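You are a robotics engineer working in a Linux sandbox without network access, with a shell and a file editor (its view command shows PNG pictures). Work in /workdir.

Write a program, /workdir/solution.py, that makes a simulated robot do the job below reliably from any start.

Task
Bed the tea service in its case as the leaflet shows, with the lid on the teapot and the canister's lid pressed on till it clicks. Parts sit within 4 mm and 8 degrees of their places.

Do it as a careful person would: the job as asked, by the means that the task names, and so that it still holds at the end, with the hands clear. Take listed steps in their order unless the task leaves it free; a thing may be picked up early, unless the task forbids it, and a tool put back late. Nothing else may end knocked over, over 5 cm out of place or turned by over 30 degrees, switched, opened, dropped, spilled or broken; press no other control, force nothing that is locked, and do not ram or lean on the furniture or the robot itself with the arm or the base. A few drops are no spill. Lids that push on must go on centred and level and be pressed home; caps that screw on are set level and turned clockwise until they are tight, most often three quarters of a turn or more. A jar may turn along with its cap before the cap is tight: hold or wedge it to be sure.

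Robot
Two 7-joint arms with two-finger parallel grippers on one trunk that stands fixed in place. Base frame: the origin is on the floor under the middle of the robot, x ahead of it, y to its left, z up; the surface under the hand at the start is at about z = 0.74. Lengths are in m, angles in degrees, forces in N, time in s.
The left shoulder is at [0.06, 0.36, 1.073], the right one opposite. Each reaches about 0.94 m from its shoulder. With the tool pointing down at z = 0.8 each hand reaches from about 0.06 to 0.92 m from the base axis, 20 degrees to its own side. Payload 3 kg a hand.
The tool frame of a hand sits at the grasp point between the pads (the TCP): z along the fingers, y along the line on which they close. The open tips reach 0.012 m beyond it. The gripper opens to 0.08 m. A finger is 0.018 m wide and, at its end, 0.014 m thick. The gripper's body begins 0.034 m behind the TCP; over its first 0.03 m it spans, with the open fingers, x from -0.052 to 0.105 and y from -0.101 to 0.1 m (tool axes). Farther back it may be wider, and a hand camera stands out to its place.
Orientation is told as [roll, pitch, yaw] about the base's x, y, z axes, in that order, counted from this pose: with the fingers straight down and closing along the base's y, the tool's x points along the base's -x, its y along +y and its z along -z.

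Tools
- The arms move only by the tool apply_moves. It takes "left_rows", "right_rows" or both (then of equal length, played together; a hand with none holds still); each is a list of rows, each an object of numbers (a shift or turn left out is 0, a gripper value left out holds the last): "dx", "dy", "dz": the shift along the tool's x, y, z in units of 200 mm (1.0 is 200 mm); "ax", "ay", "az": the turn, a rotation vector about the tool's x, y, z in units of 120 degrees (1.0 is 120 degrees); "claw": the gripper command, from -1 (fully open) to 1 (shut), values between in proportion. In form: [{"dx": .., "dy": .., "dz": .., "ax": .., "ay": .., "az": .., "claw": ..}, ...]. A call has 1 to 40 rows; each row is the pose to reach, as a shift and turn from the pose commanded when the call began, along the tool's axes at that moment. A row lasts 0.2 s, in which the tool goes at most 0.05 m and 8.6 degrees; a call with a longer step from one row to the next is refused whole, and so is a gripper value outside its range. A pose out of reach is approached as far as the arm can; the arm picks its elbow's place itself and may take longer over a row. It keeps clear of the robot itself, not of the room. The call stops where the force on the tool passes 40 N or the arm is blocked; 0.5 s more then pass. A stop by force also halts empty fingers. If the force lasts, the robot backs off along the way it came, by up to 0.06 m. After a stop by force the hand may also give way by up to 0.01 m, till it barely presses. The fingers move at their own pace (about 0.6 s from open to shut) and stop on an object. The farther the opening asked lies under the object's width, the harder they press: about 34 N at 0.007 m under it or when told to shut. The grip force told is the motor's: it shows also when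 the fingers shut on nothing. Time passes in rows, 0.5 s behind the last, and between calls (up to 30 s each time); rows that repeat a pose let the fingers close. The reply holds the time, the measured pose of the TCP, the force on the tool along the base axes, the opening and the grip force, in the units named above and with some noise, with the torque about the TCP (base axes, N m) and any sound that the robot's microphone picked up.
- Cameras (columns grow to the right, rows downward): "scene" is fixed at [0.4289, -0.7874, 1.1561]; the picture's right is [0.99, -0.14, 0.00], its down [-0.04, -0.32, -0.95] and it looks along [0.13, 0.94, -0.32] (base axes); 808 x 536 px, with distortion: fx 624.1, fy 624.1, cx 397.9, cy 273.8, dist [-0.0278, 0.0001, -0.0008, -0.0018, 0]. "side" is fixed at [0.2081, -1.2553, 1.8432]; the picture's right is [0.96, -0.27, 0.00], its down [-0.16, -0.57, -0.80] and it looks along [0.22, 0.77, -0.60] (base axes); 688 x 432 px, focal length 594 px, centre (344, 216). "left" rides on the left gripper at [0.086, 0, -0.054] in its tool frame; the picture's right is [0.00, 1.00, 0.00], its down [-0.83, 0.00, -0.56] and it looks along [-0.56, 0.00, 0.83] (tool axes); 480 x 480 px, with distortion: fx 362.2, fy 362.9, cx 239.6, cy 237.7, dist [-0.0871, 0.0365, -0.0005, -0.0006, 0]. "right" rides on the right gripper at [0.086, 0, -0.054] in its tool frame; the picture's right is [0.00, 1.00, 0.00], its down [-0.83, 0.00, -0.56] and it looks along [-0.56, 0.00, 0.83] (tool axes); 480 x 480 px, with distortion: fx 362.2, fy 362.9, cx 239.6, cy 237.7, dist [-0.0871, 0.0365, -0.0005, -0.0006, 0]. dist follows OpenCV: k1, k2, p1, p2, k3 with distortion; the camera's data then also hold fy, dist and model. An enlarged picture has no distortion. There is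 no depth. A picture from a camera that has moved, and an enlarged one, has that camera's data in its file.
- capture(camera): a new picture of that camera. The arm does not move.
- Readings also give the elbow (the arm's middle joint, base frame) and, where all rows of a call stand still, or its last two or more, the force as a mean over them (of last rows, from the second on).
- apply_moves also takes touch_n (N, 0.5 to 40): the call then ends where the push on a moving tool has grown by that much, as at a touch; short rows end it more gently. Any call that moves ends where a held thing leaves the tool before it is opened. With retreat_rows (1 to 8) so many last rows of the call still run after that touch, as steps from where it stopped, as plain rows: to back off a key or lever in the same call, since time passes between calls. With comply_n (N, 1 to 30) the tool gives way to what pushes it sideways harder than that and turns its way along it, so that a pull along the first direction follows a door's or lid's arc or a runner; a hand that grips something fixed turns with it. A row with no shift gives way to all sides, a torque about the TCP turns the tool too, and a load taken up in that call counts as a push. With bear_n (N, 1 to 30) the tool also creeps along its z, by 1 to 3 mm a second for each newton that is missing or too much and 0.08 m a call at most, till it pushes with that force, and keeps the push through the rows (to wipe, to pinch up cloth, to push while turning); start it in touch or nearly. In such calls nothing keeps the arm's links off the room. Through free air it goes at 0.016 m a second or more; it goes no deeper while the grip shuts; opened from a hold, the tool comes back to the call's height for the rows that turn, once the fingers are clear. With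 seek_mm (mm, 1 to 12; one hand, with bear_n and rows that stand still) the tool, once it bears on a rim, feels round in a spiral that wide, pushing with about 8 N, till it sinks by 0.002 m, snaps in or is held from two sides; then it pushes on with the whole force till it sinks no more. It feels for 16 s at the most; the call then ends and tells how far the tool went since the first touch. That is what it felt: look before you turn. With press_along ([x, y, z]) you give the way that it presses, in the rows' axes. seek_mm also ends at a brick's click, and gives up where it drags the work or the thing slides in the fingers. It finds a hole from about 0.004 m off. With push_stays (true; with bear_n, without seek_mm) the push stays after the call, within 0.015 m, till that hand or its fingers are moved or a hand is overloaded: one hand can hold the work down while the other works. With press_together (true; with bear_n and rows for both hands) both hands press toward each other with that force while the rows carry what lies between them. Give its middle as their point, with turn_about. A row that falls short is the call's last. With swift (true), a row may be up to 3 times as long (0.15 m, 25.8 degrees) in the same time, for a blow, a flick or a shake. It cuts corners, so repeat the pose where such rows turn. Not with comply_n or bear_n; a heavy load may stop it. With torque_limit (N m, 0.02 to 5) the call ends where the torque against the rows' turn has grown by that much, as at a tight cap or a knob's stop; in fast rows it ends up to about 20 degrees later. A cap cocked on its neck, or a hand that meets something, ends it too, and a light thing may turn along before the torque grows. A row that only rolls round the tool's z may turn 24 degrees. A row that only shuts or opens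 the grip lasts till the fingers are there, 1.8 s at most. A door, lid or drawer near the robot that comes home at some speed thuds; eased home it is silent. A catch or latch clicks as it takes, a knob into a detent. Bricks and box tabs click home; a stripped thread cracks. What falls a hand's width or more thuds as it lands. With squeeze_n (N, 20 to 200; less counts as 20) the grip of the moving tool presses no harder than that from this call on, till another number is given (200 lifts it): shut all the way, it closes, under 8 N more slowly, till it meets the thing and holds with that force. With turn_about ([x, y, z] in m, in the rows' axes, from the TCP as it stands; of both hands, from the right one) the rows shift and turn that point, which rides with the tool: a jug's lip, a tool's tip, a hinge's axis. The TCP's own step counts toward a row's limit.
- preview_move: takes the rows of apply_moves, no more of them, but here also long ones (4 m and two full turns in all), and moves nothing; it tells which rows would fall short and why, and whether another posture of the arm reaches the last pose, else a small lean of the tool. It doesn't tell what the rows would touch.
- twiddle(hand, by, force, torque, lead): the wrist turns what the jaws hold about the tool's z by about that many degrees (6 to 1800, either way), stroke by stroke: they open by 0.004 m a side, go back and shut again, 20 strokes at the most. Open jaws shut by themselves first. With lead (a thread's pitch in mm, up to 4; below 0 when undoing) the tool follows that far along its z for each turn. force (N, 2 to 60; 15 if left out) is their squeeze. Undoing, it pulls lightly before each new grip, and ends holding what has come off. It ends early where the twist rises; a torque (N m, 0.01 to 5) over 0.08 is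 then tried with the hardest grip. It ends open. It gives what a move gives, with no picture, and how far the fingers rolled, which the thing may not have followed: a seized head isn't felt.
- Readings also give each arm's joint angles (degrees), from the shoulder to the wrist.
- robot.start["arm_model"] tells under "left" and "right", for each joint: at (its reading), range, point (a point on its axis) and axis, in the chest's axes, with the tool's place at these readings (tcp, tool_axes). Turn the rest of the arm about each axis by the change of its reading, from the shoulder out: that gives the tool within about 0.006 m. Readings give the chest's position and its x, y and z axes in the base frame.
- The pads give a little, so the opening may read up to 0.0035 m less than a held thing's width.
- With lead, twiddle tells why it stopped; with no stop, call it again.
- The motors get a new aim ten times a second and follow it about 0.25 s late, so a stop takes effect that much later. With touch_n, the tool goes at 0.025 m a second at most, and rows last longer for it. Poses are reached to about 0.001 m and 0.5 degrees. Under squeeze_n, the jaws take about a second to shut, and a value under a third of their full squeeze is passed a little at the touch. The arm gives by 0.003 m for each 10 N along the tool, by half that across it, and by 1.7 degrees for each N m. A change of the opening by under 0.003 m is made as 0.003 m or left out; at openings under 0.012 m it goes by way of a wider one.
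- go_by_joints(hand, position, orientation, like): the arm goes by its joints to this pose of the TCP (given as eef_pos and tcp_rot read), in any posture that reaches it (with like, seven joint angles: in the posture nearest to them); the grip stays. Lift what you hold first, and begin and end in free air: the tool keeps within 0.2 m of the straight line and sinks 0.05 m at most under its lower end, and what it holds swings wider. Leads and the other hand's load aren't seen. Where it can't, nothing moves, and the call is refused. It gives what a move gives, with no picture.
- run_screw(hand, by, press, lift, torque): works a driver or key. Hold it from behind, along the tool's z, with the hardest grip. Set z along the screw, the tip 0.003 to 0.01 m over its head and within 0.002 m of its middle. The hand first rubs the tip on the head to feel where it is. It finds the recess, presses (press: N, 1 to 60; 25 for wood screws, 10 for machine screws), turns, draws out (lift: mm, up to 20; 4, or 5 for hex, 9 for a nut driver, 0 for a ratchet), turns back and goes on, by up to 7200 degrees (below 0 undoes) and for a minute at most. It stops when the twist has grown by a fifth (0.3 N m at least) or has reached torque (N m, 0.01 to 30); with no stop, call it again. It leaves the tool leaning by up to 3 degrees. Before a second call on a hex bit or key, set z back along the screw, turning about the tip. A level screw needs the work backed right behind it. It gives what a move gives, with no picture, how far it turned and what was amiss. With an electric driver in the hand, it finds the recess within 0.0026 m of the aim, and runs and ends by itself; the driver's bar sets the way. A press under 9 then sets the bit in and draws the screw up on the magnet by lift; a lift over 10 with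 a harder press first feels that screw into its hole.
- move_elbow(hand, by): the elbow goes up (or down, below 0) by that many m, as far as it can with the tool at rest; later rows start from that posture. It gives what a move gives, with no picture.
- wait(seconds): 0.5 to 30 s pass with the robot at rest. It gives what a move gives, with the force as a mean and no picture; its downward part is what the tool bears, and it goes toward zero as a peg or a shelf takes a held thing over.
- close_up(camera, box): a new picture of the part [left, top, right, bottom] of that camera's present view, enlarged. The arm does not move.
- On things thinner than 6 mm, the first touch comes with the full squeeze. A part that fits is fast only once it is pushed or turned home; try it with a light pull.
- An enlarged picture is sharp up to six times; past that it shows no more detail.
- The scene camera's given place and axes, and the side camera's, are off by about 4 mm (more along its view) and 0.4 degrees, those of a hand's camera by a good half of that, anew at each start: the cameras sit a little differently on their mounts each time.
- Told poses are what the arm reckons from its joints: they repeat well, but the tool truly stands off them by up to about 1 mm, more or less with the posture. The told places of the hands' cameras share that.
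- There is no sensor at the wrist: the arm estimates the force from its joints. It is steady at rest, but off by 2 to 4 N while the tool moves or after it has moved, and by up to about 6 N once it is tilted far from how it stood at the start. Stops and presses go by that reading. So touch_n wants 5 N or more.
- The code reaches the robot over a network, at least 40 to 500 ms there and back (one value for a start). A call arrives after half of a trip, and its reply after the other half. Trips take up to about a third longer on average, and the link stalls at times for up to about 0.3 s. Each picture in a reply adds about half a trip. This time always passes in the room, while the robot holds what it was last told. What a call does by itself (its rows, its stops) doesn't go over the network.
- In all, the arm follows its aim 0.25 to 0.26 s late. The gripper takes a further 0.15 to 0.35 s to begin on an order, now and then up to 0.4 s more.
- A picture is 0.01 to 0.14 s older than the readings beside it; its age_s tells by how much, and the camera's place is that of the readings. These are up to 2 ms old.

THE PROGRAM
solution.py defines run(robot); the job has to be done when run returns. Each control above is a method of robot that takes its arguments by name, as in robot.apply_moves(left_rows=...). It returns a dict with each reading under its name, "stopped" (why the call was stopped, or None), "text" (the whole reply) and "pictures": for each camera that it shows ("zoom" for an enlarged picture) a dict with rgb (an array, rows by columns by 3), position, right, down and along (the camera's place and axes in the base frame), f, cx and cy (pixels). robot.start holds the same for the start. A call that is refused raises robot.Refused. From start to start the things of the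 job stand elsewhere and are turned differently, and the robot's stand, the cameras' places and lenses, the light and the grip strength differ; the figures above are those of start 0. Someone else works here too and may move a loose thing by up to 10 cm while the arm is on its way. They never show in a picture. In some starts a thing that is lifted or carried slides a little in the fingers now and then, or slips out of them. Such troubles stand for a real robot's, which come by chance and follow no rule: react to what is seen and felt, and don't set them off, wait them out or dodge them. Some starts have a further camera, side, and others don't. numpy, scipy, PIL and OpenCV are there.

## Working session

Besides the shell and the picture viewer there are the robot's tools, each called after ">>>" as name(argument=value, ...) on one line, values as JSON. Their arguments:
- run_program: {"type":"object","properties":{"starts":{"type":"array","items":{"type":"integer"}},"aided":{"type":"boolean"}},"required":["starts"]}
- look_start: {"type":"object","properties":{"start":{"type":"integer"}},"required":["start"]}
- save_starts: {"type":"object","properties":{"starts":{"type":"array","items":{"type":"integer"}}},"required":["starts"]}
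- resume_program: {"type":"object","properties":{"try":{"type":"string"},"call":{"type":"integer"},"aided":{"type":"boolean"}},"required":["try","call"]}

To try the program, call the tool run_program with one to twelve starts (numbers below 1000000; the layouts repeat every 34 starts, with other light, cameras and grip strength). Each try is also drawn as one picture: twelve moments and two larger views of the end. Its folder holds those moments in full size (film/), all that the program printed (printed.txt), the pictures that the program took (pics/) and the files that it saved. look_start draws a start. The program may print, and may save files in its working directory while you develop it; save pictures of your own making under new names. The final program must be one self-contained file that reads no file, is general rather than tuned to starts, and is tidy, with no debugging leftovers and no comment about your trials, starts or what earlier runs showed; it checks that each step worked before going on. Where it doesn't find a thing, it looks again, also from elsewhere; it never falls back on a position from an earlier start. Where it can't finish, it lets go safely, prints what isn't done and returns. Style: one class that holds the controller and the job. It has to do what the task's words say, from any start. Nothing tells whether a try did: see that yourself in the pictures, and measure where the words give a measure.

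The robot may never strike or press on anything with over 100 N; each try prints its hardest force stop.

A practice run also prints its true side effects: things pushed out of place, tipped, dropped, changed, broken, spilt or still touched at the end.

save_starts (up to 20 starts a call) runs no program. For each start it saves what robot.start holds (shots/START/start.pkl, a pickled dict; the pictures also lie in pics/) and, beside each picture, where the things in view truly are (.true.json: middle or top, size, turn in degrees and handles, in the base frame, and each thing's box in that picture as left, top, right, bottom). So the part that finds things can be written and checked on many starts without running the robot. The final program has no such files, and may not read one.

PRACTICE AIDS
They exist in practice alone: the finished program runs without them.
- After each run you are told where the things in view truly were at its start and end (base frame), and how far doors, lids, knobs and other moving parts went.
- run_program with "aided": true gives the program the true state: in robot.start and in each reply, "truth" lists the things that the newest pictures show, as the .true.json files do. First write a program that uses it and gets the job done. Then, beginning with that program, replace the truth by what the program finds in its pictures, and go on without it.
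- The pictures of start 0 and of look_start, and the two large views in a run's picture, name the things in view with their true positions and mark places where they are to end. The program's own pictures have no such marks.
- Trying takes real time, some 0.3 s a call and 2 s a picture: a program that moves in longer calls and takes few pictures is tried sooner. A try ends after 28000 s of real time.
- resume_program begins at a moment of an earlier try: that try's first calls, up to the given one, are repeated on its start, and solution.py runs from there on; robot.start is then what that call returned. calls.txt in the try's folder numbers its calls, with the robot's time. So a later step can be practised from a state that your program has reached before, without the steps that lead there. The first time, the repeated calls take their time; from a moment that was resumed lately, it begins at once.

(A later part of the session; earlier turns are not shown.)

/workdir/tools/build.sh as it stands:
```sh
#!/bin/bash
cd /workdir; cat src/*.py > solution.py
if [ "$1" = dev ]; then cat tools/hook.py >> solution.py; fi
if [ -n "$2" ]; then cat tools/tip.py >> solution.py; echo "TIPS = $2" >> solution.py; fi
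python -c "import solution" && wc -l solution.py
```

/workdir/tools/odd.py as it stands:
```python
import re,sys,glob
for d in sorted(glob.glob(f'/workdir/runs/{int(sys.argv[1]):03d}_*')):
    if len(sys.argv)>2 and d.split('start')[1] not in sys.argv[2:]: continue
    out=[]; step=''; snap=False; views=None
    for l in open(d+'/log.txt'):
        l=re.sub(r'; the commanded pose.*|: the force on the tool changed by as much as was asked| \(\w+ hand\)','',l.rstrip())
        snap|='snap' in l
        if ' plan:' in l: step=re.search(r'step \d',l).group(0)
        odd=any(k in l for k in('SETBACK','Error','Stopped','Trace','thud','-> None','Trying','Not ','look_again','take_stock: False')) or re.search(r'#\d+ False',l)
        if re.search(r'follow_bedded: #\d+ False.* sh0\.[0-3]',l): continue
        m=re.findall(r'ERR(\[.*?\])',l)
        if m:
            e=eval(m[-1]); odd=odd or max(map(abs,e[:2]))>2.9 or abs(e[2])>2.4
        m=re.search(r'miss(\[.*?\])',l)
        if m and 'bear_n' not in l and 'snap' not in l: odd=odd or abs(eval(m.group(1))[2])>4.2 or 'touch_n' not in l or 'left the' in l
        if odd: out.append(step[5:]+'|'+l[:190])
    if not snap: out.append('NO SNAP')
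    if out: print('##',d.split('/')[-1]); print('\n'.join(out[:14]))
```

>>> run_program(starts=[112,113,114,115,116,117,118,119,120,121,122,123])

```text
start 112: the program ran to its end; ended at 442 s after 235 calls; force stops 0; side effects: none; picture: runs/023_start112/film.png
truly, at the start (base frame, m): tea service case middle [0.614, 0.078, 0.756], turned -89.0 degrees; clay teapot middle [0.484, 0.309, 0.762], turned -130.0 degrees; clay teapot lid middle [0.695, -0.294, 0.751], turned 32.0 degrees; celadon pitcher middle [0.404, -0.148, 0.768], turned -88.0 degrees; tasting cup middle [0.644, 0.276, 0.758], turned 69.0 degrees; tasting cup middle [0.697, -0.121, 0.758], turned 4.0 degrees; tasting cup middle [0.519, -0.289, 0.758], turned 32.0 degrees; tasting cup middle [0.618, 0.374, 0.758], turned 11.0 degrees; sealed tea canister middle [0.798, -0.085, 0.766], turned 168.0 degrees; bamboo scoop middle [0.769, 0.268, 0.748], turned 80.0 degrees; tea canister lid middle [0.621, 0.503, 0.746], turned 89.0 degrees
truly, at the end (base frame, m): tea service case middle [0.614, 0.077, 0.756], turned -88.0 degrees; clay teapot middle [0.652, 0.151, 0.774], turned -88.0 degrees; clay teapot lid middle [0.652, 0.15, 0.8], turned 79.0 degrees; celadon pitcher middle [0.654, 0.053, 0.78], turned -83.0 degrees; tasting cup middle [0.571, 0.019, 0.77], turned 115.0 degrees; tasting cup middle [0.569, 0.073, 0.77], turned 35.0 degrees; tasting cup middle [0.568, 0.129, 0.77], turned 49.0 degrees; tasting cup middle [0.566, 0.184, 0.77], turned 27.0 degrees; sealed tea canister middle [0.657, -0.022, 0.778], turned -101.0 degrees; bamboo scoop middle [0.577, -0.036, 0.771], turned 92.0 degrees; tea canister lid middle [0.657, -0.022, 0.803], turned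 48.0 degrees
Trying again: the canister lid is not where it was

start 113: the program ran to its end; ended at 526 s after 297 calls; force stops 0; side effects: none; picture: runs/023_start113/film.png
truly, at the start (base frame, m): tea service case middle [0.608, 0.19, 0.756], turned 112.0 degrees; clay teapot middle [0.809, 0.355, 0.762], turned 84.0 degrees; clay teapot lid middle [0.818, -0.087, 0.751], turned -116.0 degrees; celadon pitcher middle [0.845, 0.001, 0.768], turned 166.0 degrees; tasting cup middle [0.512, 0.403, 0.758], turned 153.0 degrees; tasting cup middle [0.572, -0.242, 0.758], turned -51.0 degrees; tasting cup middle [0.844, -0.295, 0.758], turned 59.0 degrees; tasting cup middle [0.822, 0.122, 0.758], turned 22.0 degrees; sealed tea canister middle [0.716, -0.203, 0.766], turned 164.0 degrees; bamboo scoop middle [0.71, -0.063, 0.748], turned -122.0 degrees; tea canister lid middle [0.852, 0.219, 0.746], turned -91.0 degrees
truly, at the end (base frame, m): tea service case middle [0.608, 0.191, 0.756], turned 112.0 degrees; clay teapot middle [0.599, 0.108, 0.774], turned 112.0 degrees; clay teapot lid middle [0.598, 0.108, 0.8], turned -34.0 degrees; celadon pitcher middle [0.562, 0.199, 0.78], turned 113.0 degrees; tasting cup middle [0.69, 0.108, 0.77], turned 175.0 degrees; tasting cup middle [0.669, 0.158, 0.77], turned -44.0 degrees; tasting cup middle [0.649, 0.21, 0.77], turned 126.0 degrees; tasting cup middle [0.628, 0.261, 0.77], turned 104.0 degrees; sealed tea canister middle [0.533, 0.268, 0.778], turned -175.0 degrees; bamboo scoop middle [0.602, 0.31, 0.771], turned 112.0 degrees; tea canister lid middle [0.533, 0.268, 0.803], turned 21.0 degrees

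start 114: the program ran to its end; ended at 411 s after 255 calls; force stops 0; side effects: none; picture: runs/023_start114/film.png
truly, at the start (base frame, m): tea service case middle [0.544, -0.018, 0.756], turned -101.0 degrees; clay teapot middle [0.616, 0.274, 0.762], turned 68.0 degrees; clay teapot lid middle [0.751, -0.175, 0.751], turned -60.0 degrees; celadon pitcher middle [0.562, -0.444, 0.768], turned -162.0 degrees; tasting cup middle [0.737, 0.084, 0.758], turned 7.0 degrees; tasting cup middle [0.68, -0.26, 0.758], turned -71.0 degrees; tasting cup middle [0.77, -0.373, 0.758], turned 75.0 degrees; tasting cup middle [0.705, 0.265, 0.758], turned 89.0 degrees; sealed tea canister middle [0.463, -0.253, 0.766], turned 1.0 degrees; bamboo scoop middle [0.712, -0.087, 0.748], turned 41.0 degrees; tea canister lid middle [0.839, 0.008, 0.746], turned 7.0 degrees
truly, at the end (base frame, m): tea service case middle [0.544, -0.02, 0.756], turned -101.0 degrees; clay teapot middle [0.597, 0.044, 0.774], turned -102.0 degrees; clay teapot lid middle [0.598, 0.044, 0.8], turned -70.0 degrees; celadon pitcher middle [0.578, -0.051, 0.78], turned -113.0 degrees; tasting cup middle [0.489, -0.068, 0.77], turned -4.0 degrees; tasting cup middle [0.51, 0.041, 0.77], turned -97.0 degrees; tasting cup middle [0.499, -0.014, 0.77], turned 124.0 degrees; tasting cup middle [0.519, 0.095, 0.77], turned 123.0 degrees; sealed tea canister middle [0.564, -0.125, 0.778], turned 6.0 degrees; bamboo scoop middle [0.484, -0.122, 0.771], turned -101.0 degrees; tea canister lid middle [0.564, -0.125, 0.803], turned 12.0 degrees
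Trying again: the canister is not where it was

start 115: the program ran to its end; ended at 451 s after 235 calls; force stops 0; side effects: none; picture: runs/023_start115/film.png
truly, at the start (base frame, m): tea service case middle [0.59, 0.15, 0.756], turned -90.0 degrees; clay teapot middle [0.648, 0.374, 0.762], turned -162.0 degrees; clay teapot lid middle [0.777, 0.252, 0.751], turned -138.0 degrees; celadon pitcher middle [0.497, -0.187, 0.768], turned 156.0 degrees; tasting cup middle [0.444, 0.301, 0.758], turned 72.0 degrees; tasting cup middle [0.753, 0.11, 0.758], turned -72.0 degrees; tasting cup middle [0.764, 0.04, 0.758], turned -165.0 degrees; tasting cup middle [0.358, 0.43, 0.758], turned -17.0 degrees; sealed tea canister middle [0.352, 0.009, 0.766], turned 162.0 degrees; bamboo scoop middle [0.411, 0.12, 0.748], turned -110.0 degrees; tea canister lid middle [0.611, 0.536, 0.746], turned 55.0 degrees
truly, at the end (base frame, m): tea service case middle [0.59, 0.149, 0.756], turned -90.0 degrees; clay teapot middle [0.629, 0.222, 0.774], turned -89.0 degrees; clay teapot lid middle [0.629, 0.22, 0.8], turned 178.0 degrees; celadon pitcher middle [0.63, 0.124, 0.78], turned 171.0 degrees; tasting cup middle [0.544, 0.256, 0.77], turned 72.0 degrees; tasting cup middle [0.545, 0.146, 0.77], turned 18.0 degrees; tasting cup middle [0.545, 0.201, 0.77], turned -44.0 degrees; tasting cup middle [0.545, 0.091, 0.77], turned -46.0 degrees; sealed tea canister middle [0.629, 0.049, 0.778], turned 162.0 degrees; bamboo scoop middle [0.551, 0.036, 0.771], turned -90.0 degrees; tea canister lid middle [0.629, 0.049, 0.803], turned 10.0 degrees

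start 116: the program ran to its end; ended at 418 s after 258 calls; force stops 0; side effects: none; picture: runs/023_start116/film.png
truly, at the start (base frame, m): tea service case middle [0.571, 0.146, 0.756], turned 71.0 degrees; clay teapot middle [0.619, 0.429, 0.762], turned 44.0 degrees; clay teapot lid middle [0.736, -0.264, 0.751], turned 69.0 degrees; celadon pitcher middle [0.799, 0.044, 0.768], turned 1.0 degrees; tasting cup middle [0.758, 0.306, 0.758], turned 79.0 degrees; tasting cup middle [0.462, -0.123, 0.758], turned 143.0 degrees; tasting cup middle [0.681, -0.154, 0.758], turned -137.0 degrees; tasting cup middle [0.749, 0.492, 0.758], turned 95.0 degrees; sealed tea canister middle [0.835, -0.066, 0.766], turned 50.0 degrees; bamboo scoop middle [0.827, 0.216, 0.748], turned 47.0 degrees; tea canister lid middle [0.743, 0.4, 0.746], turned 171.0 degrees
truly, at the end (base frame, m): tea service case middle [0.571, 0.147, 0.756], turned 71.0 degrees; clay teapot middle [0.51, 0.091, 0.774], turned 71.0 degrees; clay teapot lid middle [0.51, 0.092, 0.8], turned 64.0 degrees; celadon pitcher middle [0.542, 0.184, 0.78], turned -48.0 degrees; tasting cup middle [0.633, 0.187, 0.77], turned 75.0 degrees; tasting cup middle [0.597, 0.082, 0.77], turned 94.0 degrees; tasting cup middle [0.615, 0.134, 0.77], turned -96.0 degrees; tasting cup middle [0.579, 0.03, 0.77], turned 61.0 degrees; sealed tea canister middle [0.566, 0.255, 0.778], turned -29.0 degrees; bamboo scoop middle [0.647, 0.24, 0.771], turned -109.0 degrees; tea canister lid middle [0.566, 0.255, 0.803], turned 137.0 degrees

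start 117: the program ran to its end; ended at 440 s after 268 calls; force stops 0; side effects: none; picture: runs/023_start117/film.png
truly, at the start (base frame, m): tea service case middle [0.614, 0.003, 0.756], turned -91.0 degrees; clay teapot middle [0.428, 0.268, 0.762], turned 96.0 degrees; clay teapot lid middle [0.565, -0.207, 0.751], turned 129.0 degrees; celadon pitcher middle [0.8, -0.313, 0.768], turned -178.0 degrees; tasting cup middle [0.906, 0.24, 0.758], turned 54.0 degrees; tasting cup middle [0.777, -0.398, 0.758], turned -56.0 degrees; tasting cup middle [0.683, -0.315, 0.758], turned -165.0 degrees; tasting cup middle [0.402, -0.018, 0.758], turned 76.0 degrees; sealed tea canister middle [0.771, -0.07, 0.766], turned 127.0 degrees; bamboo scoop middle [0.726, 0.21, 0.748], turned -14.0 degrees; tea canister lid middle [0.561, 0.258, 0.746], turned 55.0 degrees
truly, at the end (base frame, m): tea service case middle [0.614, 0.001, 0.756], turned -91.0 degrees; clay teapot middle [0.655, 0.074, 0.774], turned -92.0 degrees; clay teapot lid middle [0.656, 0.073, 0.8], turned 128.0 degrees; celadon pitcher middle [0.655, -0.024, 0.78], turned -149.0 degrees; tasting cup middle [0.569, -0.055, 0.77], turned -172.0 degrees; tasting cup middle [0.571, 0.055, 0.77], turned 19.0 degrees; tasting cup middle [0.569, -0.001, 0.77], turned -121.0 degrees; tasting cup middle [0.571, 0.11, 0.77], turned 120.0 degrees; sealed tea canister middle [0.654, -0.099, 0.778], turned -156.0 degrees; bamboo scoop middle [0.573, -0.11, 0.771], turned 89.0 degrees; tea canister lid middle [0.654, -0.099, 0.803], turned 54.0 degrees
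Trying again: the canister is not where it was

start 118: the program ran to its end; ended at 596 s after 274 calls; force stops 0; side effects: none; picture: runs/023_start118/film.png
truly, at the start (base frame, m): tea service case middle [0.557, -0.041, 0.756], turned 35.0 degrees; clay teapot middle [0.848, 0.289, 0.762], turned -175.0 degrees; clay teapot lid middle [0.782, 0.165, 0.751], turned 70.0 degrees; celadon pitcher middle [0.679, -0.303, 0.768], turned -56.0 degrees; tasting cup middle [0.65, 0.441, 0.758], turned 160.0 degrees; tasting cup middle [0.507, -0.307, 0.758], turned -151.0 degrees; tasting cup middle [0.755, -0.283, 0.758], turned -102.0 degrees; tasting cup middle [0.839, 0.035, 0.758], turned -142.0 degrees; sealed tea canister middle [0.786, -0.046, 0.766], turned 106.0 degrees; bamboo scoop middle [0.832, -0.176, 0.748], turned -65.0 degrees; tea canister lid middle [0.885, 0.176, 0.746], turned 98.0 degrees
truly, at the end (base frame, m): tea service case middle [0.558, -0.04, 0.756], turned 35.0 degrees; clay teapot middle [0.476, -0.05, 0.774], turned 36.0 degrees; clay teapot lid middle [0.476, -0.051, 0.8], turned -4.0 degrees; celadon pitcher middle [0.555, 0.008, 0.78], turned -16.0 degrees; tasting cup middle [0.496, -0.139, 0.77], turned 91.0 degrees; tasting cup middle [0.542, -0.108, 0.77], turned -26.0 degrees; tasting cup middle [0.586, -0.076, 0.77], turned -84.0 degrees; tasting cup middle [0.631, -0.044, 0.77], turned -137.0 degrees; sealed tea canister middle [0.617, 0.05, 0.778], turned 141.0 degrees; bamboo scoop middle [0.672, -0.009, 0.771], turned 35.0 degrees; tea canister lid middle [0.617, 0.05, 0.803], turned -163.0 degrees
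Trying again: the canister lid slipped out of the fingers
Trying again: the green cup is not where it was

start 119: the program ran to its end; ended at 444 s after 273 calls; force stops 0; side effects: none; picture: runs/023_start119/film.png
truly, at the start (base frame, m): tea service case middle [0.644, 0.087, 0.756], turned -102.0 degrees; clay teapot middle [0.464, 0.33, 0.762], turned -160.0 degrees; clay teapot lid middle [0.573, -0.2, 0.751], turned -144.0 degrees; celadon pitcher middle [0.814, 0.037, 0.768], turned 8.0 degrees; tasting cup middle [0.792, 0.376, 0.758], turned -79.0 degrees; tasting cup middle [0.792, -0.119, 0.758], turned -14.0 degrees; tasting cup middle [0.535, -0.13, 0.758], turned 11.0 degrees; tasting cup middle [0.69, 0.488, 0.758], turned 39.0 degrees; sealed tea canister middle [0.678, -0.182, 0.766], turned 142.0 degrees; bamboo scoop middle [0.852, 0.222, 0.748], turned -50.0 degrees; tea canister lid middle [0.871, 0.326, 0.746], turned -124.0 degrees
truly, at the end (base frame, m): tea service case middle [0.644, 0.086, 0.756], turned -102.0 degrees; clay teapot middle [0.698, 0.15, 0.774], turned -100.0 degrees; clay teapot lid middle [0.698, 0.148, 0.8], turned -127.0 degrees; celadon pitcher middle [0.679, 0.054, 0.78], turned 86.0 degrees; tasting cup middle [0.588, 0.04, 0.77], turned -75.0 degrees; tasting cup middle [0.6, 0.094, 0.77], turned 19.0 degrees; tasting cup middle [0.61, 0.147, 0.77], turned -1.0 degrees; tasting cup middle [0.622, 0.202, 0.77], turned 27.0 degrees; sealed tea canister middle [0.664, -0.019, 0.778], turned 160.0 degrees; bamboo scoop middle [0.582, -0.015, 0.771], turned 78.0 degrees; tea canister lid middle [0.664, -0.019, 0.803], turned -46.0 degrees

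start 120: the program ran to its end; ended at 366 s after 228 calls; force stops 0; side effects: none; picture: runs/023_start120/film.png
truly, at the start (base frame, m): tea service case middle [0.478, 0.015, 0.756], turned 84.0 degrees; clay teapot middle [0.571, 0.236, 0.762], turned -170.0 degrees; clay teapot lid middle [0.682, -0.15, 0.751], turned -82.0 degrees; celadon pitcher middle [0.541, -0.208, 0.768], turned -178.0 degrees; tasting cup middle [0.674, 0.269, 0.758], turned 6.0 degrees; tasting cup middle [0.392, -0.265, 0.758], turned 25.0 degrees; tasting cup middle [0.729, -0.084, 0.758], turned -65.0 degrees; tasting cup middle [0.595, 0.337, 0.758], turned -175.0 degrees; sealed tea canister middle [0.657, -0.299, 0.766], turned -106.0 degrees; bamboo scoop middle [0.754, 0.219, 0.748], turned -139.0 degrees; tea canister lid middle [0.789, 0.055, 0.746], turned 155.0 degrees
truly, at the end (base frame, m): tea service case middle [0.478, 0.016, 0.756], turned 84.0 degrees; clay teapot middle [0.431, -0.053, 0.774], turned 85.0 degrees; clay teapot lid middle [0.431, -0.051, 0.8], turned -44.0 degrees; celadon pitcher middle [0.441, 0.045, 0.78], turned -169.0 degrees; tasting cup middle [0.529, 0.068, 0.77], turned -30.0 degrees; tasting cup middle [0.518, -0.041, 0.77], turned 49.0 degrees; tasting cup middle [0.522, 0.013, 0.77], turned -101.0 degrees; tasting cup middle [0.511, -0.096, 0.77], turned 164.0 degrees; sealed tea canister middle [0.449, 0.12, 0.778], turned -53.0 degrees; bamboo scoop middle [0.53, 0.123, 0.771], turned 84.0 degrees; tea canister lid middle [0.449, 0.12, 0.803], turned 134.0 degrees

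start 121: the program ran to its end; ended at 369 s after 241 calls; force stops 0; side effects: none; picture: runs/023_start121/film.png
truly, at the start (base frame, m): tea service case middle [0.445, 0.08, 0.756], turned -95.0 degrees; clay teapot middle [0.628, 0.346, 0.762], turned -80.0 degrees; clay teapot lid middle [0.6, 0.024, 0.751], turned -110.0 degrees; celadon pitcher middle [0.803, -0.334, 0.768], turned 46.0 degrees; tasting cup middle [0.623, 0.097, 0.758], turned -174.0 degrees; tasting cup middle [0.67, -0.106, 0.758], turned 177.0 degrees; tasting cup middle [0.567, -0.342, 0.758], turned 156.0 degrees; tasting cup middle [0.724, 0.391, 0.758], turned -94.0 degrees; sealed tea canister middle [0.787, -0.01, 0.766], turned 109.0 degrees; bamboo scoop middle [0.516, -0.178, 0.748], turned 100.0 degrees; tea canister lid middle [0.723, 0.183, 0.746], turned -149.0 degrees
truly, at the end (base frame, m): tea service case middle [0.445, 0.08, 0.756], turned -95.0 degrees; clay teapot middle [0.49, 0.149, 0.774], turned -94.0 degrees; clay teapot lid middle [0.491, 0.149, 0.8], turned -101.0 degrees; celadon pitcher middle [0.482, 0.052, 0.78], turned 71.0 degrees; tasting cup middle [0.395, 0.027, 0.77], turned -179.0 degrees; tasting cup middle [0.401, 0.082, 0.77], turned -131.0 degrees; tasting cup middle [0.405, 0.136, 0.77], turned 166.0 degrees; tasting cup middle [0.41, 0.191, 0.77], turned -100.0 degrees; sealed tea canister middle [0.476, -0.023, 0.778], turned 14.0 degrees; bamboo scoop middle [0.395, -0.028, 0.771], turned 85.0 degrees; tea canister lid middle [0.476, -0.023, 0.803], turned -154.0 degrees

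start 122: the program ran to its end; ended at 379 s after 227 calls; force stops 0; side effects: none; picture: runs/023_start122/film.png
truly, at the start (base frame, m): tea service case middle [0.437, 0.017, 0.756], turned -42.0 degrees; clay teapot middle [0.499, 0.274, 0.762], turned 61.0 degrees; clay teapot lid middle [0.808, -0.293, 0.751], turned 6.0 degrees; celadon pitcher middle [0.763, -0.376, 0.768], turned -127.0 degrees; tasting cup middle [0.754, 0.101, 0.758], turned 46.0 degrees; tasting cup middle [0.682, -0.143, 0.758], turned -70.0 degrees; tasting cup middle [0.649, -0.249, 0.758], turned 10.0 degrees; tasting cup middle [0.704, 0.017, 0.758], turned -51.0 degrees; sealed tea canister middle [0.522, -0.358, 0.766], turned 65.0 degrees; bamboo scoop middle [0.768, -0.143, 0.748], turned -64.0 degrees; tea canister lid middle [0.694, 0.289, 0.746], turned 122.0 degrees; leaflet middle [0.967, 0.022, 0.873], turned -96.0 degrees
truly, at the end (base frame, m): tea service case middle [0.437, 0.017, 0.756], turned -42.0 degrees; clay teapot middle [0.41, 0.096, 0.774], turned -44.0 degrees; clay teapot lid middle [0.411, 0.095, 0.8], turned 128.0 degrees; celadon pitcher middle [0.483, 0.029, 0.78], turned -50.0 degrees; tasting cup middle [0.449, -0.056, 0.77], turned 4.0 degrees; tasting cup middle [0.407, -0.018, 0.77], turned 39.0 degrees; tasting cup middle [0.368, 0.019, 0.77], turned 57.0 degrees; tasting cup middle [0.326, 0.057, 0.77], turned -63.0 degrees; sealed tea canister middle [0.537, -0.021, 0.778], turned 143.0 degrees; bamboo scoop middle [0.493, -0.088, 0.771], turned -42.0 degrees; tea canister lid middle [0.537, -0.021, 0.803], turned 110.0 degrees

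start 123: the program ran to its end; ended at 432 s after 254 calls; force stops 0; side effects: none; picture: runs/023_start123/film.png
truly, at the start (base frame, m): tea service case middle [0.606, 0.015, 0.756], turned -8.0 degrees; clay teapot middle [0.747, 0.495, 0.762], turned 135.0 degrees; clay teapot lid middle [0.783, -0.204, 0.751], turned -158.0 degrees; celadon pitcher middle [0.614, -0.227, 0.768], turned 63.0 degrees; tasting cup middle [0.558, 0.17, 0.758], turned 42.0 degrees; tasting cup middle [0.615, -0.145, 0.758], turned 85.0 degrees; tasting cup middle [0.831, -0.097, 0.758], turned -80.0 degrees; tasting cup middle [0.712, 0.352, 0.758], turned -149.0 degrees; sealed tea canister middle [0.692, -0.337, 0.766], turned 29.0 degrees; bamboo scoop middle [0.852, -0.005, 0.748], turned 106.0 degrees; tea canister lid middle [0.656, 0.209, 0.746], turned -113.0 degrees
truly, at the end (base frame, m): tea service case middle [0.608, 0.014, 0.756], turned -8.0 degrees; clay teapot middle [0.542, 0.065, 0.774], turned -8.0 degrees; clay teapot lid middle [0.542, 0.065, 0.8], turned -76.0 degrees; celadon pitcher middle [0.639, 0.051, 0.78], turned 10.0 degrees; tasting cup middle [0.658, -0.039, 0.77], turned -27.0 degrees; tasting cup middle [0.549, -0.022, 0.77], turned 152.0 degrees; tasting cup middle [0.604, -0.03, 0.77], turned -117.0 degrees; tasting cup middle [0.495, -0.014, 0.77], turned 173.0 degrees; sealed tea canister middle [0.712, 0.041, 0.778], turned -9.0 degrees; bamboo scoop middle [0.713, -0.042, 0.771], turned -8.0 degrees; tea canister lid middle [0.712, 0.041, 0.803], turned -31.0 degrees
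```

```bash
cd /workdir; python tools/odd.py 23; cat tools/drop.py; cat tools/tip.py
```

```text
## 023_start112
4|215 #37 SETBACK canister lid q0.05 sh1.00 d[-0.6, -0.4, 0.0] t0.0 | None
4|Trying again: the canister lid is not where it was
4|221 look_again: #38 missing [] last ('canister lid', 0.91, '[588.1, 586.3, 740.0] y-0.0 t0.0', '')
## 023_start114
3|154 #30 SETBACK canister q0.20 sh0.98 d[-0.6, -0.7, 0.0] t0.0 | None
3|Trying again: the canister is not where it was
3|158 look_again: #31 missing [] last ('canister', 0.82, '[514.7, -227.3, 740.0] y-0.0 t0.0', '')
## 023_start117
3|146 #29 SETBACK canister q0.17 sh1.00 d[1.9, 0.9, 0.0] t0.0 | None
3|Trying again: the canister is not where it was
3|148 look_again: #30 missing [] last ('canister', 0.81, '[780.3, 4.3, 740.0] y0.0 t0.0', '')
## 023_start118
4|246 #36 SETBACK canister lid q0.99 sh1.00 d[0.0, -0.2, 0.0] t0.0 | stopped in row 4: the held thing left the tool
4|Trying again: the canister lid slipped out of the fingers
4|253 look_again: #37 missing [] last ('canister lid', 0.89, '[884.9, 165.2, 740.0] y0.0 t0.0', '')
6|387 #55 SETBACK green cup q0.06 sh1.00 d[-0.4, 0.9, 0.0] t0.0 | None
6|Trying again: the green cup is not where it was
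6|392 look_again: #56 missing [] last ('green cup', 0.78, '[707.5, -226.5, 740.0] y-0.0 t0.0', '')


# ======== experiment: lets parts go over the case
import random
_insert = TeaPacker.insert
_plan = {}
def _odd_insert(self, step):
    if not _plan:
        rng = random.Random(int(self.case[0, 3] * 1e6))
        _plan.update({s: (rng.uniform(-.06, .03), rng.uniform(-.06, .06)) for s in rng.sample(DROPS, DROP_COUNT)}); _plan[-1] = None
    if _plan.get(step):
        part = self.held; off = _plan.pop(step)
        _, yaw = self.seat_turn(part.hand, part.kind, inverse(part.pose), step)
        at = self.seat(step) @ upright(*off, 0, yaw); at[2, 3] = TABLE + CARRY
        self.travel(part.hand, self.tool_for(at))
        self.held = None
        self.open_fingers(part.hand, OPEN)
        self.lose(part, self.tool(part.hand), "was let go by the experiment")
    _insert(self, step)
TeaPacker.insert = _odd_insert


# ======== experiment: tips parts over first
_rp = righting_pitch
def _tip(self, name, times):
    global righting_pitch
    part = next((p for p in self.loose if p.name == name and not p.kind.tilt), None)
    if part is None: return
    for n in range(times):
        def rank(o):
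            pitch = _rp(part.kind, inverse(o.grip))
            return o.cost + (wrap(pitch) if part.kind.tilt < 120 else pitch) / 2
        kind = part.kind
        if not kind.tilt and name in ('pitcher', 'canister'):
            part.kind = Record(**{**vars(kind), 'grip': 36 * MM})
        if name == 'teapot' and not kind.tilt:
            part.kind = Record(**{**vars(kind), 'headings': (0, 180)})
        if name in ('scoop', 'teapot lid', 'teapot') and not kind.tilt:
            part.kind = Record(**{**vars(part.kind), 'topples': 0})
        options = self.pick_options(part)
        if not options:
            part.kind = kind; return
        o = min(options, key=rank)
        self.pick(part, o.hand, o.grip)
        righting_pitch = lambda *a: 90
        try: spot = self.righting_spot()
        finally: righting_pitch = _rp
        self.set_down(spot); self.lose_track(self.loose[-1], spot)
        self.look_again()
        print('TIPPED', name, [(t['name'], t['centre'], t['tilt']) for t in _truth[0] if t['name'] == _TN[name]])
        if name in self.missing(): return
        part = self.loose[-1]
_run = TeaPacker.run
def _tip_run(self):
    self.survey()
    for name, times in TIPS[int(self.case[0, 3] > .5)]:
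        try: _tip(self, name, times)
        except LookupError as e:
            print('Trying tip failed', e)
            if self.held: self.set_down(self.held.home)
            if self.last_seen is not None: self.look_again()
    _run(self)
TeaPacker.run = _tip_run
_advance = TeaPacker.advance
_done = set()
def _odd_advance(self, step):
    if step in FAKE and step not in _done:
        _done.add(step); self.case = shifted(self.case, (*FAKE[step], 0)) @ upright(0, 0, 0, 10); print('Trying fake case shift', step)
    _advance(self, step)
TeaPacker.advance = _odd_advance
FAKE = {}
```

```bash
cd /workdir; tools/build.sh dev; cat tools/drop.py >> solution.py; echo "DROPS, DROP_COUNT = [4,9], 2" >> solution.py; python -c "import solution"
```

```text
1701 solution.py
```

>>> run_program(starts=[35,36,37,39,41,44,52,53], aided=true)

```text
start 35: the program ran to its end; ended at 1210 s after 536 calls; force stops 0; side effects: none; picture: runs/024_start35/film.png
truly, at the start (base frame, m): tea service case middle [0.505, 0.115, 0.756], turned -1.0 degrees; clay teapot middle [0.769, 0.171, 0.762], turned -94.0 degrees; clay teapot lid middle [0.773, -0.085, 0.751], turned -59.0 degrees; celadon pitcher middle [0.696, -0.275, 0.768], turned 142.0 degrees; tasting cup middle [0.526, 0.282, 0.758], turned 139.0 degrees; tasting cup middle [0.506, -0.041, 0.758], turned 112.0 degrees; tasting cup middle [0.306, -0.046, 0.758], turned 167.0 degrees; tasting cup middle [0.521, 0.372, 0.758], turned 85.0 degrees; sealed tea canister middle [0.605, -0.266, 0.766], turned -85.0 degrees; bamboo scoop middle [0.726, 0.063, 0.748], turned -91.0 degrees; tea canister lid middle [0.627, 0.373, 0.746], turned 66.0 degrees
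truly, at the end (base frame, m): tea service case middle [0.504, 0.114, 0.756], turned -1.0 degrees; clay teapot middle [0.431, 0.156, 0.774], turned -2.0 degrees; clay teapot lid middle [0.433, 0.156, 0.8], turned 60.0 degrees; celadon pitcher middle [0.53, 0.154, 0.78], turned -100.0 degrees; tasting cup middle [0.561, 0.068, 0.77], turned 78.0 degrees; tasting cup middle [0.506, 0.069, 0.77], turned 174.0 degrees; tasting cup middle [0.45, 0.07, 0.77], turned -134.0 degrees; tasting cup middle [0.396, 0.072, 0.77], turned 84.0 degrees; sealed tea canister middle [0.606, 0.153, 0.778], turned 18.0 degrees; bamboo scoop middle [0.587, 0.092, 0.779], turned 60.0 degrees; tea canister lid middle [0.606, 0.153, 0.803], turned 29.0 degrees
Trying again: the canister slipped out of the fingers
Trying again: the canister lid was let go by the experiment
244 Trying fish_out canister lid #43 [566.5, 100.6, 783.7] y-0.9 t0.0 off ([-1.0, -1.0, 8.0], 0, 50.0)
Trying again: the scoop was let go by the experiment
486 Trying fish_out scoop #81 [590.9, 90.8, 786.8] y60.8 t0.0 off ([4.0, -1.0, 8.0], 17, 60.0)
Trying again: the scoop can't be taken off the case
566 Trying fish_out scoop #94 [586.4, 91.6, 785.3] y56.8 t0.0 off ([-1.0, -0.0, 6.0], 17, 60.0)
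Trying again: the scoop can't be taken off the case
690 Trying fish_out scoop #113 [583.9, 94.7, 788.1] y64.0 t0.0 off ([-3.0, 3.0, 9.0], 17, 60.0)
Trying again: the scoop can't be taken off the case
764 Trying fish_out scoop #126 [585.7, 91.7, 785.5] y57.7 t0.0 off ([-1.0, -0.0, 6.0], 17, 60.0)
Trying again: the scoop can't be taken off the case
845 Trying fish_out scoop #139 [586.1, 92.9, 784.9] y59.3 t0.0 off ([-1.0, 1.0, 6.0], 17, 60.0)
Trying again: the scoop can't be taken off the case
928 Trying fish_out scoop #159 [586.1, 91.5, 786.1] y57.0 t0.0 off ([-1.0, -1.0, 7.0], 17, 60.0)
Trying again: the scoop can't be taken off the case
1014 Trying fish_out scoop #172 [586.1, 92.6, 785.3] y59.4 t0.0 off ([-1.0, 1.0, 6.0], 17, 60.0)
Trying again: the scoop can't be taken off the case
1094 Trying fish_out scoop #185 [586.3, 93.1, 784.7] y59.9 t0.0 off ([-1.0, 1.0, 6.0], 17, 60.0)
Trying again: the scoop can't be taken off the case
Not done: the scoop is not in its place.

start 36: the program ran to its end; ended at 1177 s after 536 calls; force stops 0; side effects: none; picture: runs/024_start36/film.png
truly, at the start (base frame, m): tea service case middle [0.543, 0.332, 0.756], turned 92.0 degrees; clay teapot middle [0.765, 0.505, 0.762], turned 163.0 degrees; clay teapot lid middle [0.767, -0.125, 0.751], turned 74.0 degrees; celadon pitcher middle [0.782, 0.003, 0.768], turned 58.0 degrees; tasting cup middle [0.597, 0.089, 0.758], turned -38.0 degrees; tasting cup middle [0.699, -0.089, 0.758], turned 157.0 degrees; tasting cup middle [0.817, 0.224, 0.758], turned -63.0 degrees; tasting cup middle [0.854, 0.087, 0.758], turned 113.0 degrees; sealed tea canister middle [0.577, -0.081, 0.766], turned 119.0 degrees; bamboo scoop middle [0.898, 0.35, 0.748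], turned -138.0 degrees; tea canister lid middle [0.765, 0.344, 0.746], turned 175.0 degrees
truly, at the end (base frame, m): tea service case middle [0.543, 0.332, 0.756], turned 92.0 degrees; clay teapot middle [0.507, 0.258, 0.774], turned 93.0 degrees; clay teapot lid middle [0.506, 0.259, 0.8], turned 106.0 degrees; celadon pitcher middle [0.502, 0.355, 0.78], turned 151.0 degrees; tasting cup middle [0.593, 0.225, 0.77], turned -21.0 degrees; tasting cup middle [0.588, 0.335, 0.77], turned 174.0 degrees; tasting cup middle [0.59, 0.28, 0.77], turned -106.0 degrees; tasting cup middle [0.586, 0.391, 0.77], turned -170.0 degrees; sealed tea canister middle [0.499, 0.43, 0.778], turned 121.0 degrees; bamboo scoop middle [0.573, 0.421, 0.78], turned 102.0 degrees; tea canister lid middle [0.499, 0.43, 0.803], turned 66.0 degrees
Trying again: the canister lid was let go by the experiment
Trying again: the scoop was let go by the experiment
472 Trying fish_out scoop #86 [571.8, 424.6, 786.6] y99.7 t0.0 off ([-1.0, 4.0, 7.0], 45, 102.0)
Trying again: the scoop can't be taken off the case
551 Trying fish_out scoop #99 [571.8, 421.8, 783.7] y103.7 t0.0 off ([-1.0, 1.0, 4.0], 45, 102.0)
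Trying again: the scoop can't be taken off the case
662 Trying fish_out scoop #118 [574.5, 423.3, 783.7] y101.2 t0.0 off ([2.0, 2.0, 4.0], 45, 102.0)
Trying again: the scoop can't be taken off the case
742 Trying fish_out scoop #131 [572.3, 422.2, 783.7] y103.8 t0.0 off ([-1.0, 1.0, 4.0], 45, 102.0)
Trying again: the scoop can't be taken off the case
823 Trying fish_out scoop #144 [573.7, 422.1, 783.7] y103.7 t0.0 off ([1.0, 1.0, 4.0], 45, 102.0)
Trying again: the scoop can't be taken off the case
908 Trying fish_out scoop #164 [572.6, 421.7, 783.7] y105.4 t0.0 off ([-0.0, 1.0, 4.0], 45, 102.0)
Trying again: the scoop can't be taken off the case
990 Trying fish_out scoop #177 [572.1, 421.7, 783.7] y104.2 t0.0 off ([-1.0, 1.0, 4.0], 45, 102.0)
Trying again: the scoop can't be taken off the case
1075 Trying fish_out scoop #190 [571.2, 421.7, 783.7] y103.3 t0.0 off ([-2.0, 1.0, 4.0], 45, 102.0)
Trying again: the scoop can't be taken off the case
Not done: the scoop is not in its place.

start 37: the program ran to its end; ended at 642 s after 333 calls; force stops 2, the hardest at 40 N; side effects: none; picture: runs/024_start37/film.png
truly, at the start (base frame, m): tea service case middle [0.44, -0.055, 0.756], turned -96.0 degrees; clay teapot middle [0.405, 0.274, 0.762], turned 156.0 degrees; clay teapot lid middle [0.58, -0.409, 0.751], turned 167.0 degrees; celadon pitcher middle [0.552, -0.31, 0.768], turned -5.0 degrees; tasting cup middle [0.688, 0.26, 0.758], turned -142.0 degrees; tasting cup middle [0.469, -0.348, 0.758], turned -165.0 degrees; tasting cup middle [0.662, -0.188, 0.758], turned 128.0 degrees; tasting cup middle [0.605, 0.377, 0.758], turned -165.0 degrees; sealed tea canister middle [0.632, 0.02, 0.766], turned -105.0 degrees; bamboo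 scoop middle [0.758, 0.075, 0.748], turned 72.0 degrees; tea canister lid middle [0.593, 0.269, 0.746], turned -152.0 degrees
truly, at the end (base frame, m): tea service case middle [0.44, -0.055, 0.756], turned -96.0 degrees; clay teapot middle [0.487, 0.013, 0.774], turned -96.0 degrees; clay teapot lid middle [0.488, 0.012, 0.8], turned -170.0 degrees; celadon pitcher middle [0.477, -0.084, 0.78], turned 34.0 degrees; tasting cup middle [0.389, -0.107, 0.77], turned 137.0 degrees; tasting cup middle [0.396, -0.053, 0.77], turned -159.0 degrees; tasting cup middle [0.401, 0.002, 0.77], turned 152.0 degrees; tasting cup middle [0.407, 0.057, 0.77], turned -171.0 degrees; sealed tea canister middle [0.469, -0.158, 0.778], turned -66.0 degrees; bamboo scoop middle [0.388, -0.162, 0.771], turned 84.0 degrees; tea canister lid middle [0.469, -0.158, 0.803], turned 150.0 degrees
Trying again: the canister lid was let go by the experiment
216 Trying fish_out canister lid #40 [428.6, -131.5, 783.7] y-96.1 t0.0 off ([-0.0, 2.0, 8.0], 0, 165.0)
Trying again: the green cup slipped out of the fingers
Trying again: the scoop was let go by the experiment
560 Trying fish_out scoop #89 [411.8, -178.5, 787.3] y76.9 t0.0 off ([-0.0, 8.0, 7.0], 38, 78.0)

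start 39: the program ran to its end; ended at 638 s after 324 calls; force stops 0; side effects: none; picture: runs/024_start39/film.png
truly, at the start (base frame, m): tea service case middle [0.59, 0.0, 0.756], turned -90.0 degrees; clay teapot middle [0.799, 0.306, 0.762], turned -125.0 degrees; clay teapot lid middle [0.75, -0.281, 0.751], turned 6.0 degrees; celadon pitcher middle [0.666, -0.326, 0.768], turned 40.0 degrees; tasting cup middle [0.652, 0.282, 0.758], turned 21.0 degrees; tasting cup middle [0.458, -0.396, 0.758], turned -174.0 degrees; tasting cup middle [0.422, -0.264, 0.758], turned 177.0 degrees; tasting cup middle [0.411, 0.15, 0.758], turned 92.0 degrees; sealed tea canister middle [0.757, -0.079, 0.766], turned -138.0 degrees; bamboo scoop middle [0.632, -0.241, 0.748], turned -70.0 degrees; tea canister lid middle [0.741, 0.207, 0.746], turned -178.0 degrees
truly, at the end (base frame, m): tea service case middle [0.59, -0.001, 0.756], turned -90.0 degrees; clay teapot middle [0.631, 0.072, 0.774], turned -88.0 degrees; clay teapot lid middle [0.63, 0.071, 0.8], turned 56.0 degrees; celadon pitcher middle [0.631, -0.026, 0.78], turned 40.0 degrees; tasting cup middle [0.545, 0.107, 0.77], turned 51.0 degrees; tasting cup middle [0.546, -0.003, 0.77], turned -115.0 degrees; tasting cup middle [0.545, 0.052, 0.77], turned -168.0 degrees; tasting cup middle [0.545, -0.058, 0.77], turned 57.0 degrees; sealed tea canister middle [0.631, -0.101, 0.778], turned -78.0 degrees; bamboo scoop middle [0.551, -0.113, 0.771], turned -90.0 degrees; tea canister lid middle [0.631, -0.101, 0.803], turned -11.0 degrees
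Trying again: the teapot lid is not where it was
Trying again: the canister lid was let go by the experiment
Trying again: the white cup is not where it was
Trying again: the scoop was let go by the experiment
567 Trying fish_out scoop #92 [533.2, -140.4, 787.4] y93.3 t0.0 off ([1.0, -0.0, 6.0], 0, -90.0)

start 41: the program ran to its end; ended at 570 s after 330 calls; force stops 0; side effects: none; picture: runs/024_start41/film.png
truly, at the start (base frame, m): tea service case middle [0.568, 0.075, 0.756], turned -8.0 degrees; clay teapot middle [0.699, 0.405, 0.762], turned 163.0 degrees; clay teapot lid middle [0.822, -0.167, 0.751], turned 45.0 degrees; celadon pitcher middle [0.632, -0.22, 0.768], turned 176.0 degrees; tasting cup middle [0.611, 0.288, 0.758], turned 131.0 degrees; tasting cup middle [0.603, -0.09, 0.758], turned -18.0 degrees; tasting cup middle [0.777, -0.243, 0.758], turned 113.0 degrees; tasting cup middle [0.691, 0.269, 0.758], turned -60.0 degrees; sealed tea canister middle [0.924, -0.264, 0.766], turned 100.0 degrees; bamboo scoop middle [0.784, 0.165, 0.748], turned 87.0 degrees; tea canister lid middle [0.785, 0.248, 0.746], turned -156.0 degrees
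truly, at the end (base frame, m): tea service case middle [0.569, 0.074, 0.756], turned -8.0 degrees; clay teapot middle [0.502, 0.123, 0.774], turned -8.0 degrees; clay teapot lid middle [0.502, 0.124, 0.8], turned 113.0 degrees; celadon pitcher middle [0.599, 0.11, 0.78], turned -102.0 degrees; tasting cup middle [0.456, 0.045, 0.77], turned 94.0 degrees; tasting cup middle [0.565, 0.029, 0.77], turned 49.0 degrees; tasting cup middle [0.51, 0.037, 0.77], turned -150.0 degrees; tasting cup middle [0.619, 0.021, 0.77], turned -143.0 degrees; sealed tea canister middle [0.674, 0.1, 0.778], turned 92.0 degrees; bamboo scoop middle [0.674, 0.019, 0.771], turned -8.0 degrees; tea canister lid middle [0.674, 0.1, 0.803], turned 25.0 degrees
Trying again: the teapot is not where it was
Trying again: the canister lid was let go by the experiment
247 Trying fish_out canister lid #48 [674.1, 161.6, 783.7] y-110.5 t0.0 off ([-1.0, 1.0, 20.0], 112, 112.0)
Trying again: the scoop was let go by the experiment
500 Trying fish_out scoop #92 [631.2, 55.5, 795.7] y0.3 t0.0 off ([4.0, 22.0, 1.0], 0, -8.0)

start 44: the program ran to its end; ended at 548 s after 312 calls; force stops 0; side effects: none; picture: runs/024_start44/film.png
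truly, at the start (base frame, m): tea service case middle [0.614, 0.078, 0.756], turned -89.0 degrees; clay teapot middle [0.484, 0.309, 0.762], turned -130.0 degrees; clay teapot lid middle [0.695, -0.294, 0.751], turned 32.0 degrees; celadon pitcher middle [0.404, -0.148, 0.768], turned -88.0 degrees; tasting cup middle [0.644, 0.276, 0.758], turned 69.0 degrees; tasting cup middle [0.697, -0.121, 0.758], turned 4.0 degrees; tasting cup middle [0.519, -0.289, 0.758], turned 32.0 degrees; tasting cup middle [0.618, 0.374, 0.758], turned 11.0 degrees; sealed tea canister middle [0.798, -0.085, 0.766], turned 168.0 degrees; bamboo scoop middle [0.769, 0.268, 0.748], turned 80.0 degrees; tea canister lid middle [0.621, 0.503, 0.746], turned 89.0 degrees
truly, at the end (base frame, m): tea service case middle [0.614, 0.077, 0.756], turned -89.0 degrees; clay teapot middle [0.653, 0.151, 0.774], turned -88.0 degrees; clay teapot lid middle [0.652, 0.151, 0.8], turned 79.0 degrees; celadon pitcher middle [0.655, 0.054, 0.78], turned -87.0 degrees; tasting cup middle [0.571, 0.019, 0.77], turned 115.0 degrees; tasting cup middle [0.569, 0.074, 0.77], turned 35.0 degrees; tasting cup middle [0.568, 0.129, 0.77], turned 49.0 degrees; tasting cup middle [0.567, 0.184, 0.77], turned 28.0 degrees; sealed tea canister middle [0.657, -0.021, 0.778], turned -100.0 degrees; bamboo scoop middle [0.577, -0.035, 0.771], turned -89.0 degrees; tea canister lid middle [0.657, -0.021, 0.803], turned 28.0 degrees
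Trying again: the canister lid was let go by the experiment
202 Trying fish_out canister lid #40 [584.1, 23.9, 783.7] y-88.6 t0.0 off ([1.0, 1.0, 8.0], 180, 43.0)
Trying again: the scoop was let go by the experiment
478 Trying fish_out scoop #84 [600.5, 19.8, 796.0] y85.3 t0.0 off ([27.0, -0.0, 1.0], 0, 87.0)

start 52: the program ran to its end; ended at 2239 s after 805 calls; force stops 0; side effects: none; picture: runs/024_start52/film.png
truly, at the start (base frame, m): tea service case middle [0.478, 0.015, 0.756], turned 84.0 degrees; clay teapot middle [0.571, 0.236, 0.762], turned -170.0 degrees; clay teapot lid middle [0.682, -0.15, 0.751], turned -82.0 degrees; celadon pitcher middle [0.541, -0.208, 0.768], turned -178.0 degrees; tasting cup middle [0.674, 0.269, 0.758], turned 6.0 degrees; tasting cup middle [0.392, -0.265, 0.758], turned 25.0 degrees; tasting cup middle [0.729, -0.084, 0.758], turned -65.0 degrees; tasting cup middle [0.595, 0.337, 0.758], turned -175.0 degrees; sealed tea canister middle [0.657, -0.299, 0.766], turned -106.0 degrees; bamboo scoop middle [0.754, 0.219, 0.748], turned -139.0 degrees; tea canister lid middle [0.789, 0.055, 0.746], turned 155.0 degrees
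truly, at the end (base frame, m): tea service case middle [0.478, 0.015, 0.756], turned 84.0 degrees; clay teapot middle [0.43, -0.053, 0.774], turned 84.0 degrees; clay teapot lid middle [0.431, -0.051, 0.8], turned -44.0 degrees; celadon pitcher middle [0.44, 0.044, 0.78], turned -169.0 degrees; tasting cup middle [0.529, 0.067, 0.77], turned -75.0 degrees; tasting cup middle [0.517, -0.042, 0.77], turned 49.0 degrees; tasting cup middle [0.523, 0.013, 0.77], turned -11.0 degrees; tasting cup middle [0.511, -0.097, 0.77], turned 164.0 degrees; sealed tea canister middle [0.448, 0.12, 0.778], turned -52.0 degrees; bamboo scoop middle [0.491, 0.118, 0.778], turned 28.0 degrees; tea canister lid middle [0.447, 0.081, 0.813], turned -176.0 degrees
Trying again: the canister lid was let go by the experiment
Trying again: the scoop was let go by the experiment
970 Trying fish_out scoop #127 [486.0, 105.1, 794.6] y46.4 t0.0 off ([6.0, 2.0, -8.0], 51, 88.0)
Trying again: the scoop is not between the fingers
1009 Trying fish_out scoop #130 [489.7, 117.1, 786.6] y29.6 t0.0 off ([-1.0, -1.0, 9.0], 0, 28.0)
Trying again: the scoop can't be taken off the case
1138 Trying fish_out scoop #149 [489.6, 116.2, 789.3] y27.4 t0.0 off ([-1.0, -2.0, 11.0], 0, 28.0)
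Trying again: the scoop can't be taken off the case
1218 Trying fish_out scoop #162 [492.3, 110.1, 787.1] y20.9 t0.0 off ([1.0, -8.0, 9.0], 0, 28.0)
Trying again: the scoop can't be taken off the case
1312 Trying fish_out scoop #175 [492.2, 110.7, 786.5] y22.1 t0.0 off ([1.0, -7.0, 9.0], 0, 28.0)
Trying again: the scoop can't be taken off the case
1452 Trying fish_out scoop #194 [489.1, 116.5, 789.4] y26.8 t0.0 off ([-2.0, -1.0, 11.0], 0, 28.0)
Trying again: the scoop can't be taken off the case
1543 Trying fish_out scoop #211 [492.4, 110.6, 786.7] y21.6 t0.0 off ([1.0, -7.0, 9.0], 0, 28.0)
Trying again: the scoop can't be taken off the case
1632 Trying fish_out scoop #224 [492.4, 111.3, 786.6] y21.8 t0.0 off ([1.0, -7.0, 9.0], 0, 28.0)
Trying again: the scoop can't be taken off the case
1726 Trying fish_out scoop #237 [492.2, 110.8, 786.6] y21.2 t0.0 off ([1.0, -7.0, 9.0], 0, 28.0)
Trying again: the scoop can't be taken off the case
1855 Trying fish_out scoop #256 [489.6, 116.9, 789.3] y28.2 t0.0 off ([-1.0, -1.0, 11.0], 0, 28.0)
Trying again: the scoop can't be taken off the case
1944 Trying fish_out scoop #273 [491.9, 111.3, 786.6] y22.1 t0.0 off ([1.0, -7.0, 9.0], 0, 28.0)
Trying again: the scoop can't be taken off the case
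2031 Trying fish_out scoop #286 [492.4, 110.5, 787.2] y21.5 t0.0 off ([1.0, -8.0, 9.0], 0, 28.0)
Trying again: the scoop can't be taken off the case
2123 Trying fish_out scoop #299 [492.2, 111.4, 786.6] y21.4 t0.0 off ([1.0, -7.0, 9.0], 0, 28.0)
Trying again: the scoop can't be taken off the case
Not done: the canister lid is not in its place.
Not done: the scoop is not in its place.

start 53: the program ran to its end; ended at 661 s after 372 calls; force stops 0; side effects: none; picture: runs/024_start53/film.png
truly, at the start (base frame, m): tea service case middle [0.445, 0.08, 0.756], turned -95.0 degrees; clay teapot middle [0.627, 0.346, 0.762], turned -80.0 degrees; clay teapot lid middle [0.6, 0.024, 0.751], turned -110.0 degrees; celadon pitcher middle [0.803, -0.334, 0.768], turned 46.0 degrees; tasting cup middle [0.623, 0.097, 0.758], turned -174.0 degrees; tasting cup middle [0.67, -0.106, 0.758], turned 177.0 degrees; tasting cup middle [0.567, -0.342, 0.758], turned 156.0 degrees; tasting cup middle [0.724, 0.392, 0.758], turned -94.0 degrees; sealed tea canister middle [0.787, -0.009, 0.766], turned 109.0 degrees; bamboo scoop middle [0.517, -0.178, 0.748], turned 100.0 degrees; tea canister lid middle [0.723, 0.183, 0.746], turned -149.0 degrees
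truly, at the end (base frame, m): tea service case middle [0.416, 0.061, 0.756], turned -81.0 degrees; clay teapot middle [0.444, 0.139, 0.774], turned -80.0 degrees; clay teapot lid middle [0.446, 0.139, 0.8], turned -86.0 degrees; celadon pitcher middle [0.459, 0.043, 0.78], turned 98.0 degrees; tasting cup middle [0.38, -0.002, 0.77], turned -149.0 degrees; tasting cup middle [0.372, 0.052, 0.77], turned -114.0 degrees; tasting cup middle [0.362, 0.106, 0.77], turned -180.0 degrees; tasting cup middle [0.354, 0.16, 0.77], turned -87.0 degrees; sealed tea canister middle [0.47, -0.031, 0.778], turned 143.0 degrees; bamboo scoop middle [0.395, -0.056, 0.771], turned 99.0 degrees; tea canister lid middle [0.47, -0.031, 0.803], turned 131.0 degrees
Trying again: the teapot lid is not where it was
Trying again: the canister lid was let go by the experiment
243 Trying fish_out canister lid #47 [546.6, 36.6, 783.7] y170.0 t0.0 off ([5.0, -0.0, 20.0], 113, 151.0)
Trying again: the case is not where it was
Trying again: the scoop was let go by the experiment
600 Trying fish_out scoop #106 [387.9, -64.4, 783.7] y102.2 t0.0 off ([1.0, 3.0, 4.0], 2, 99.0)
```

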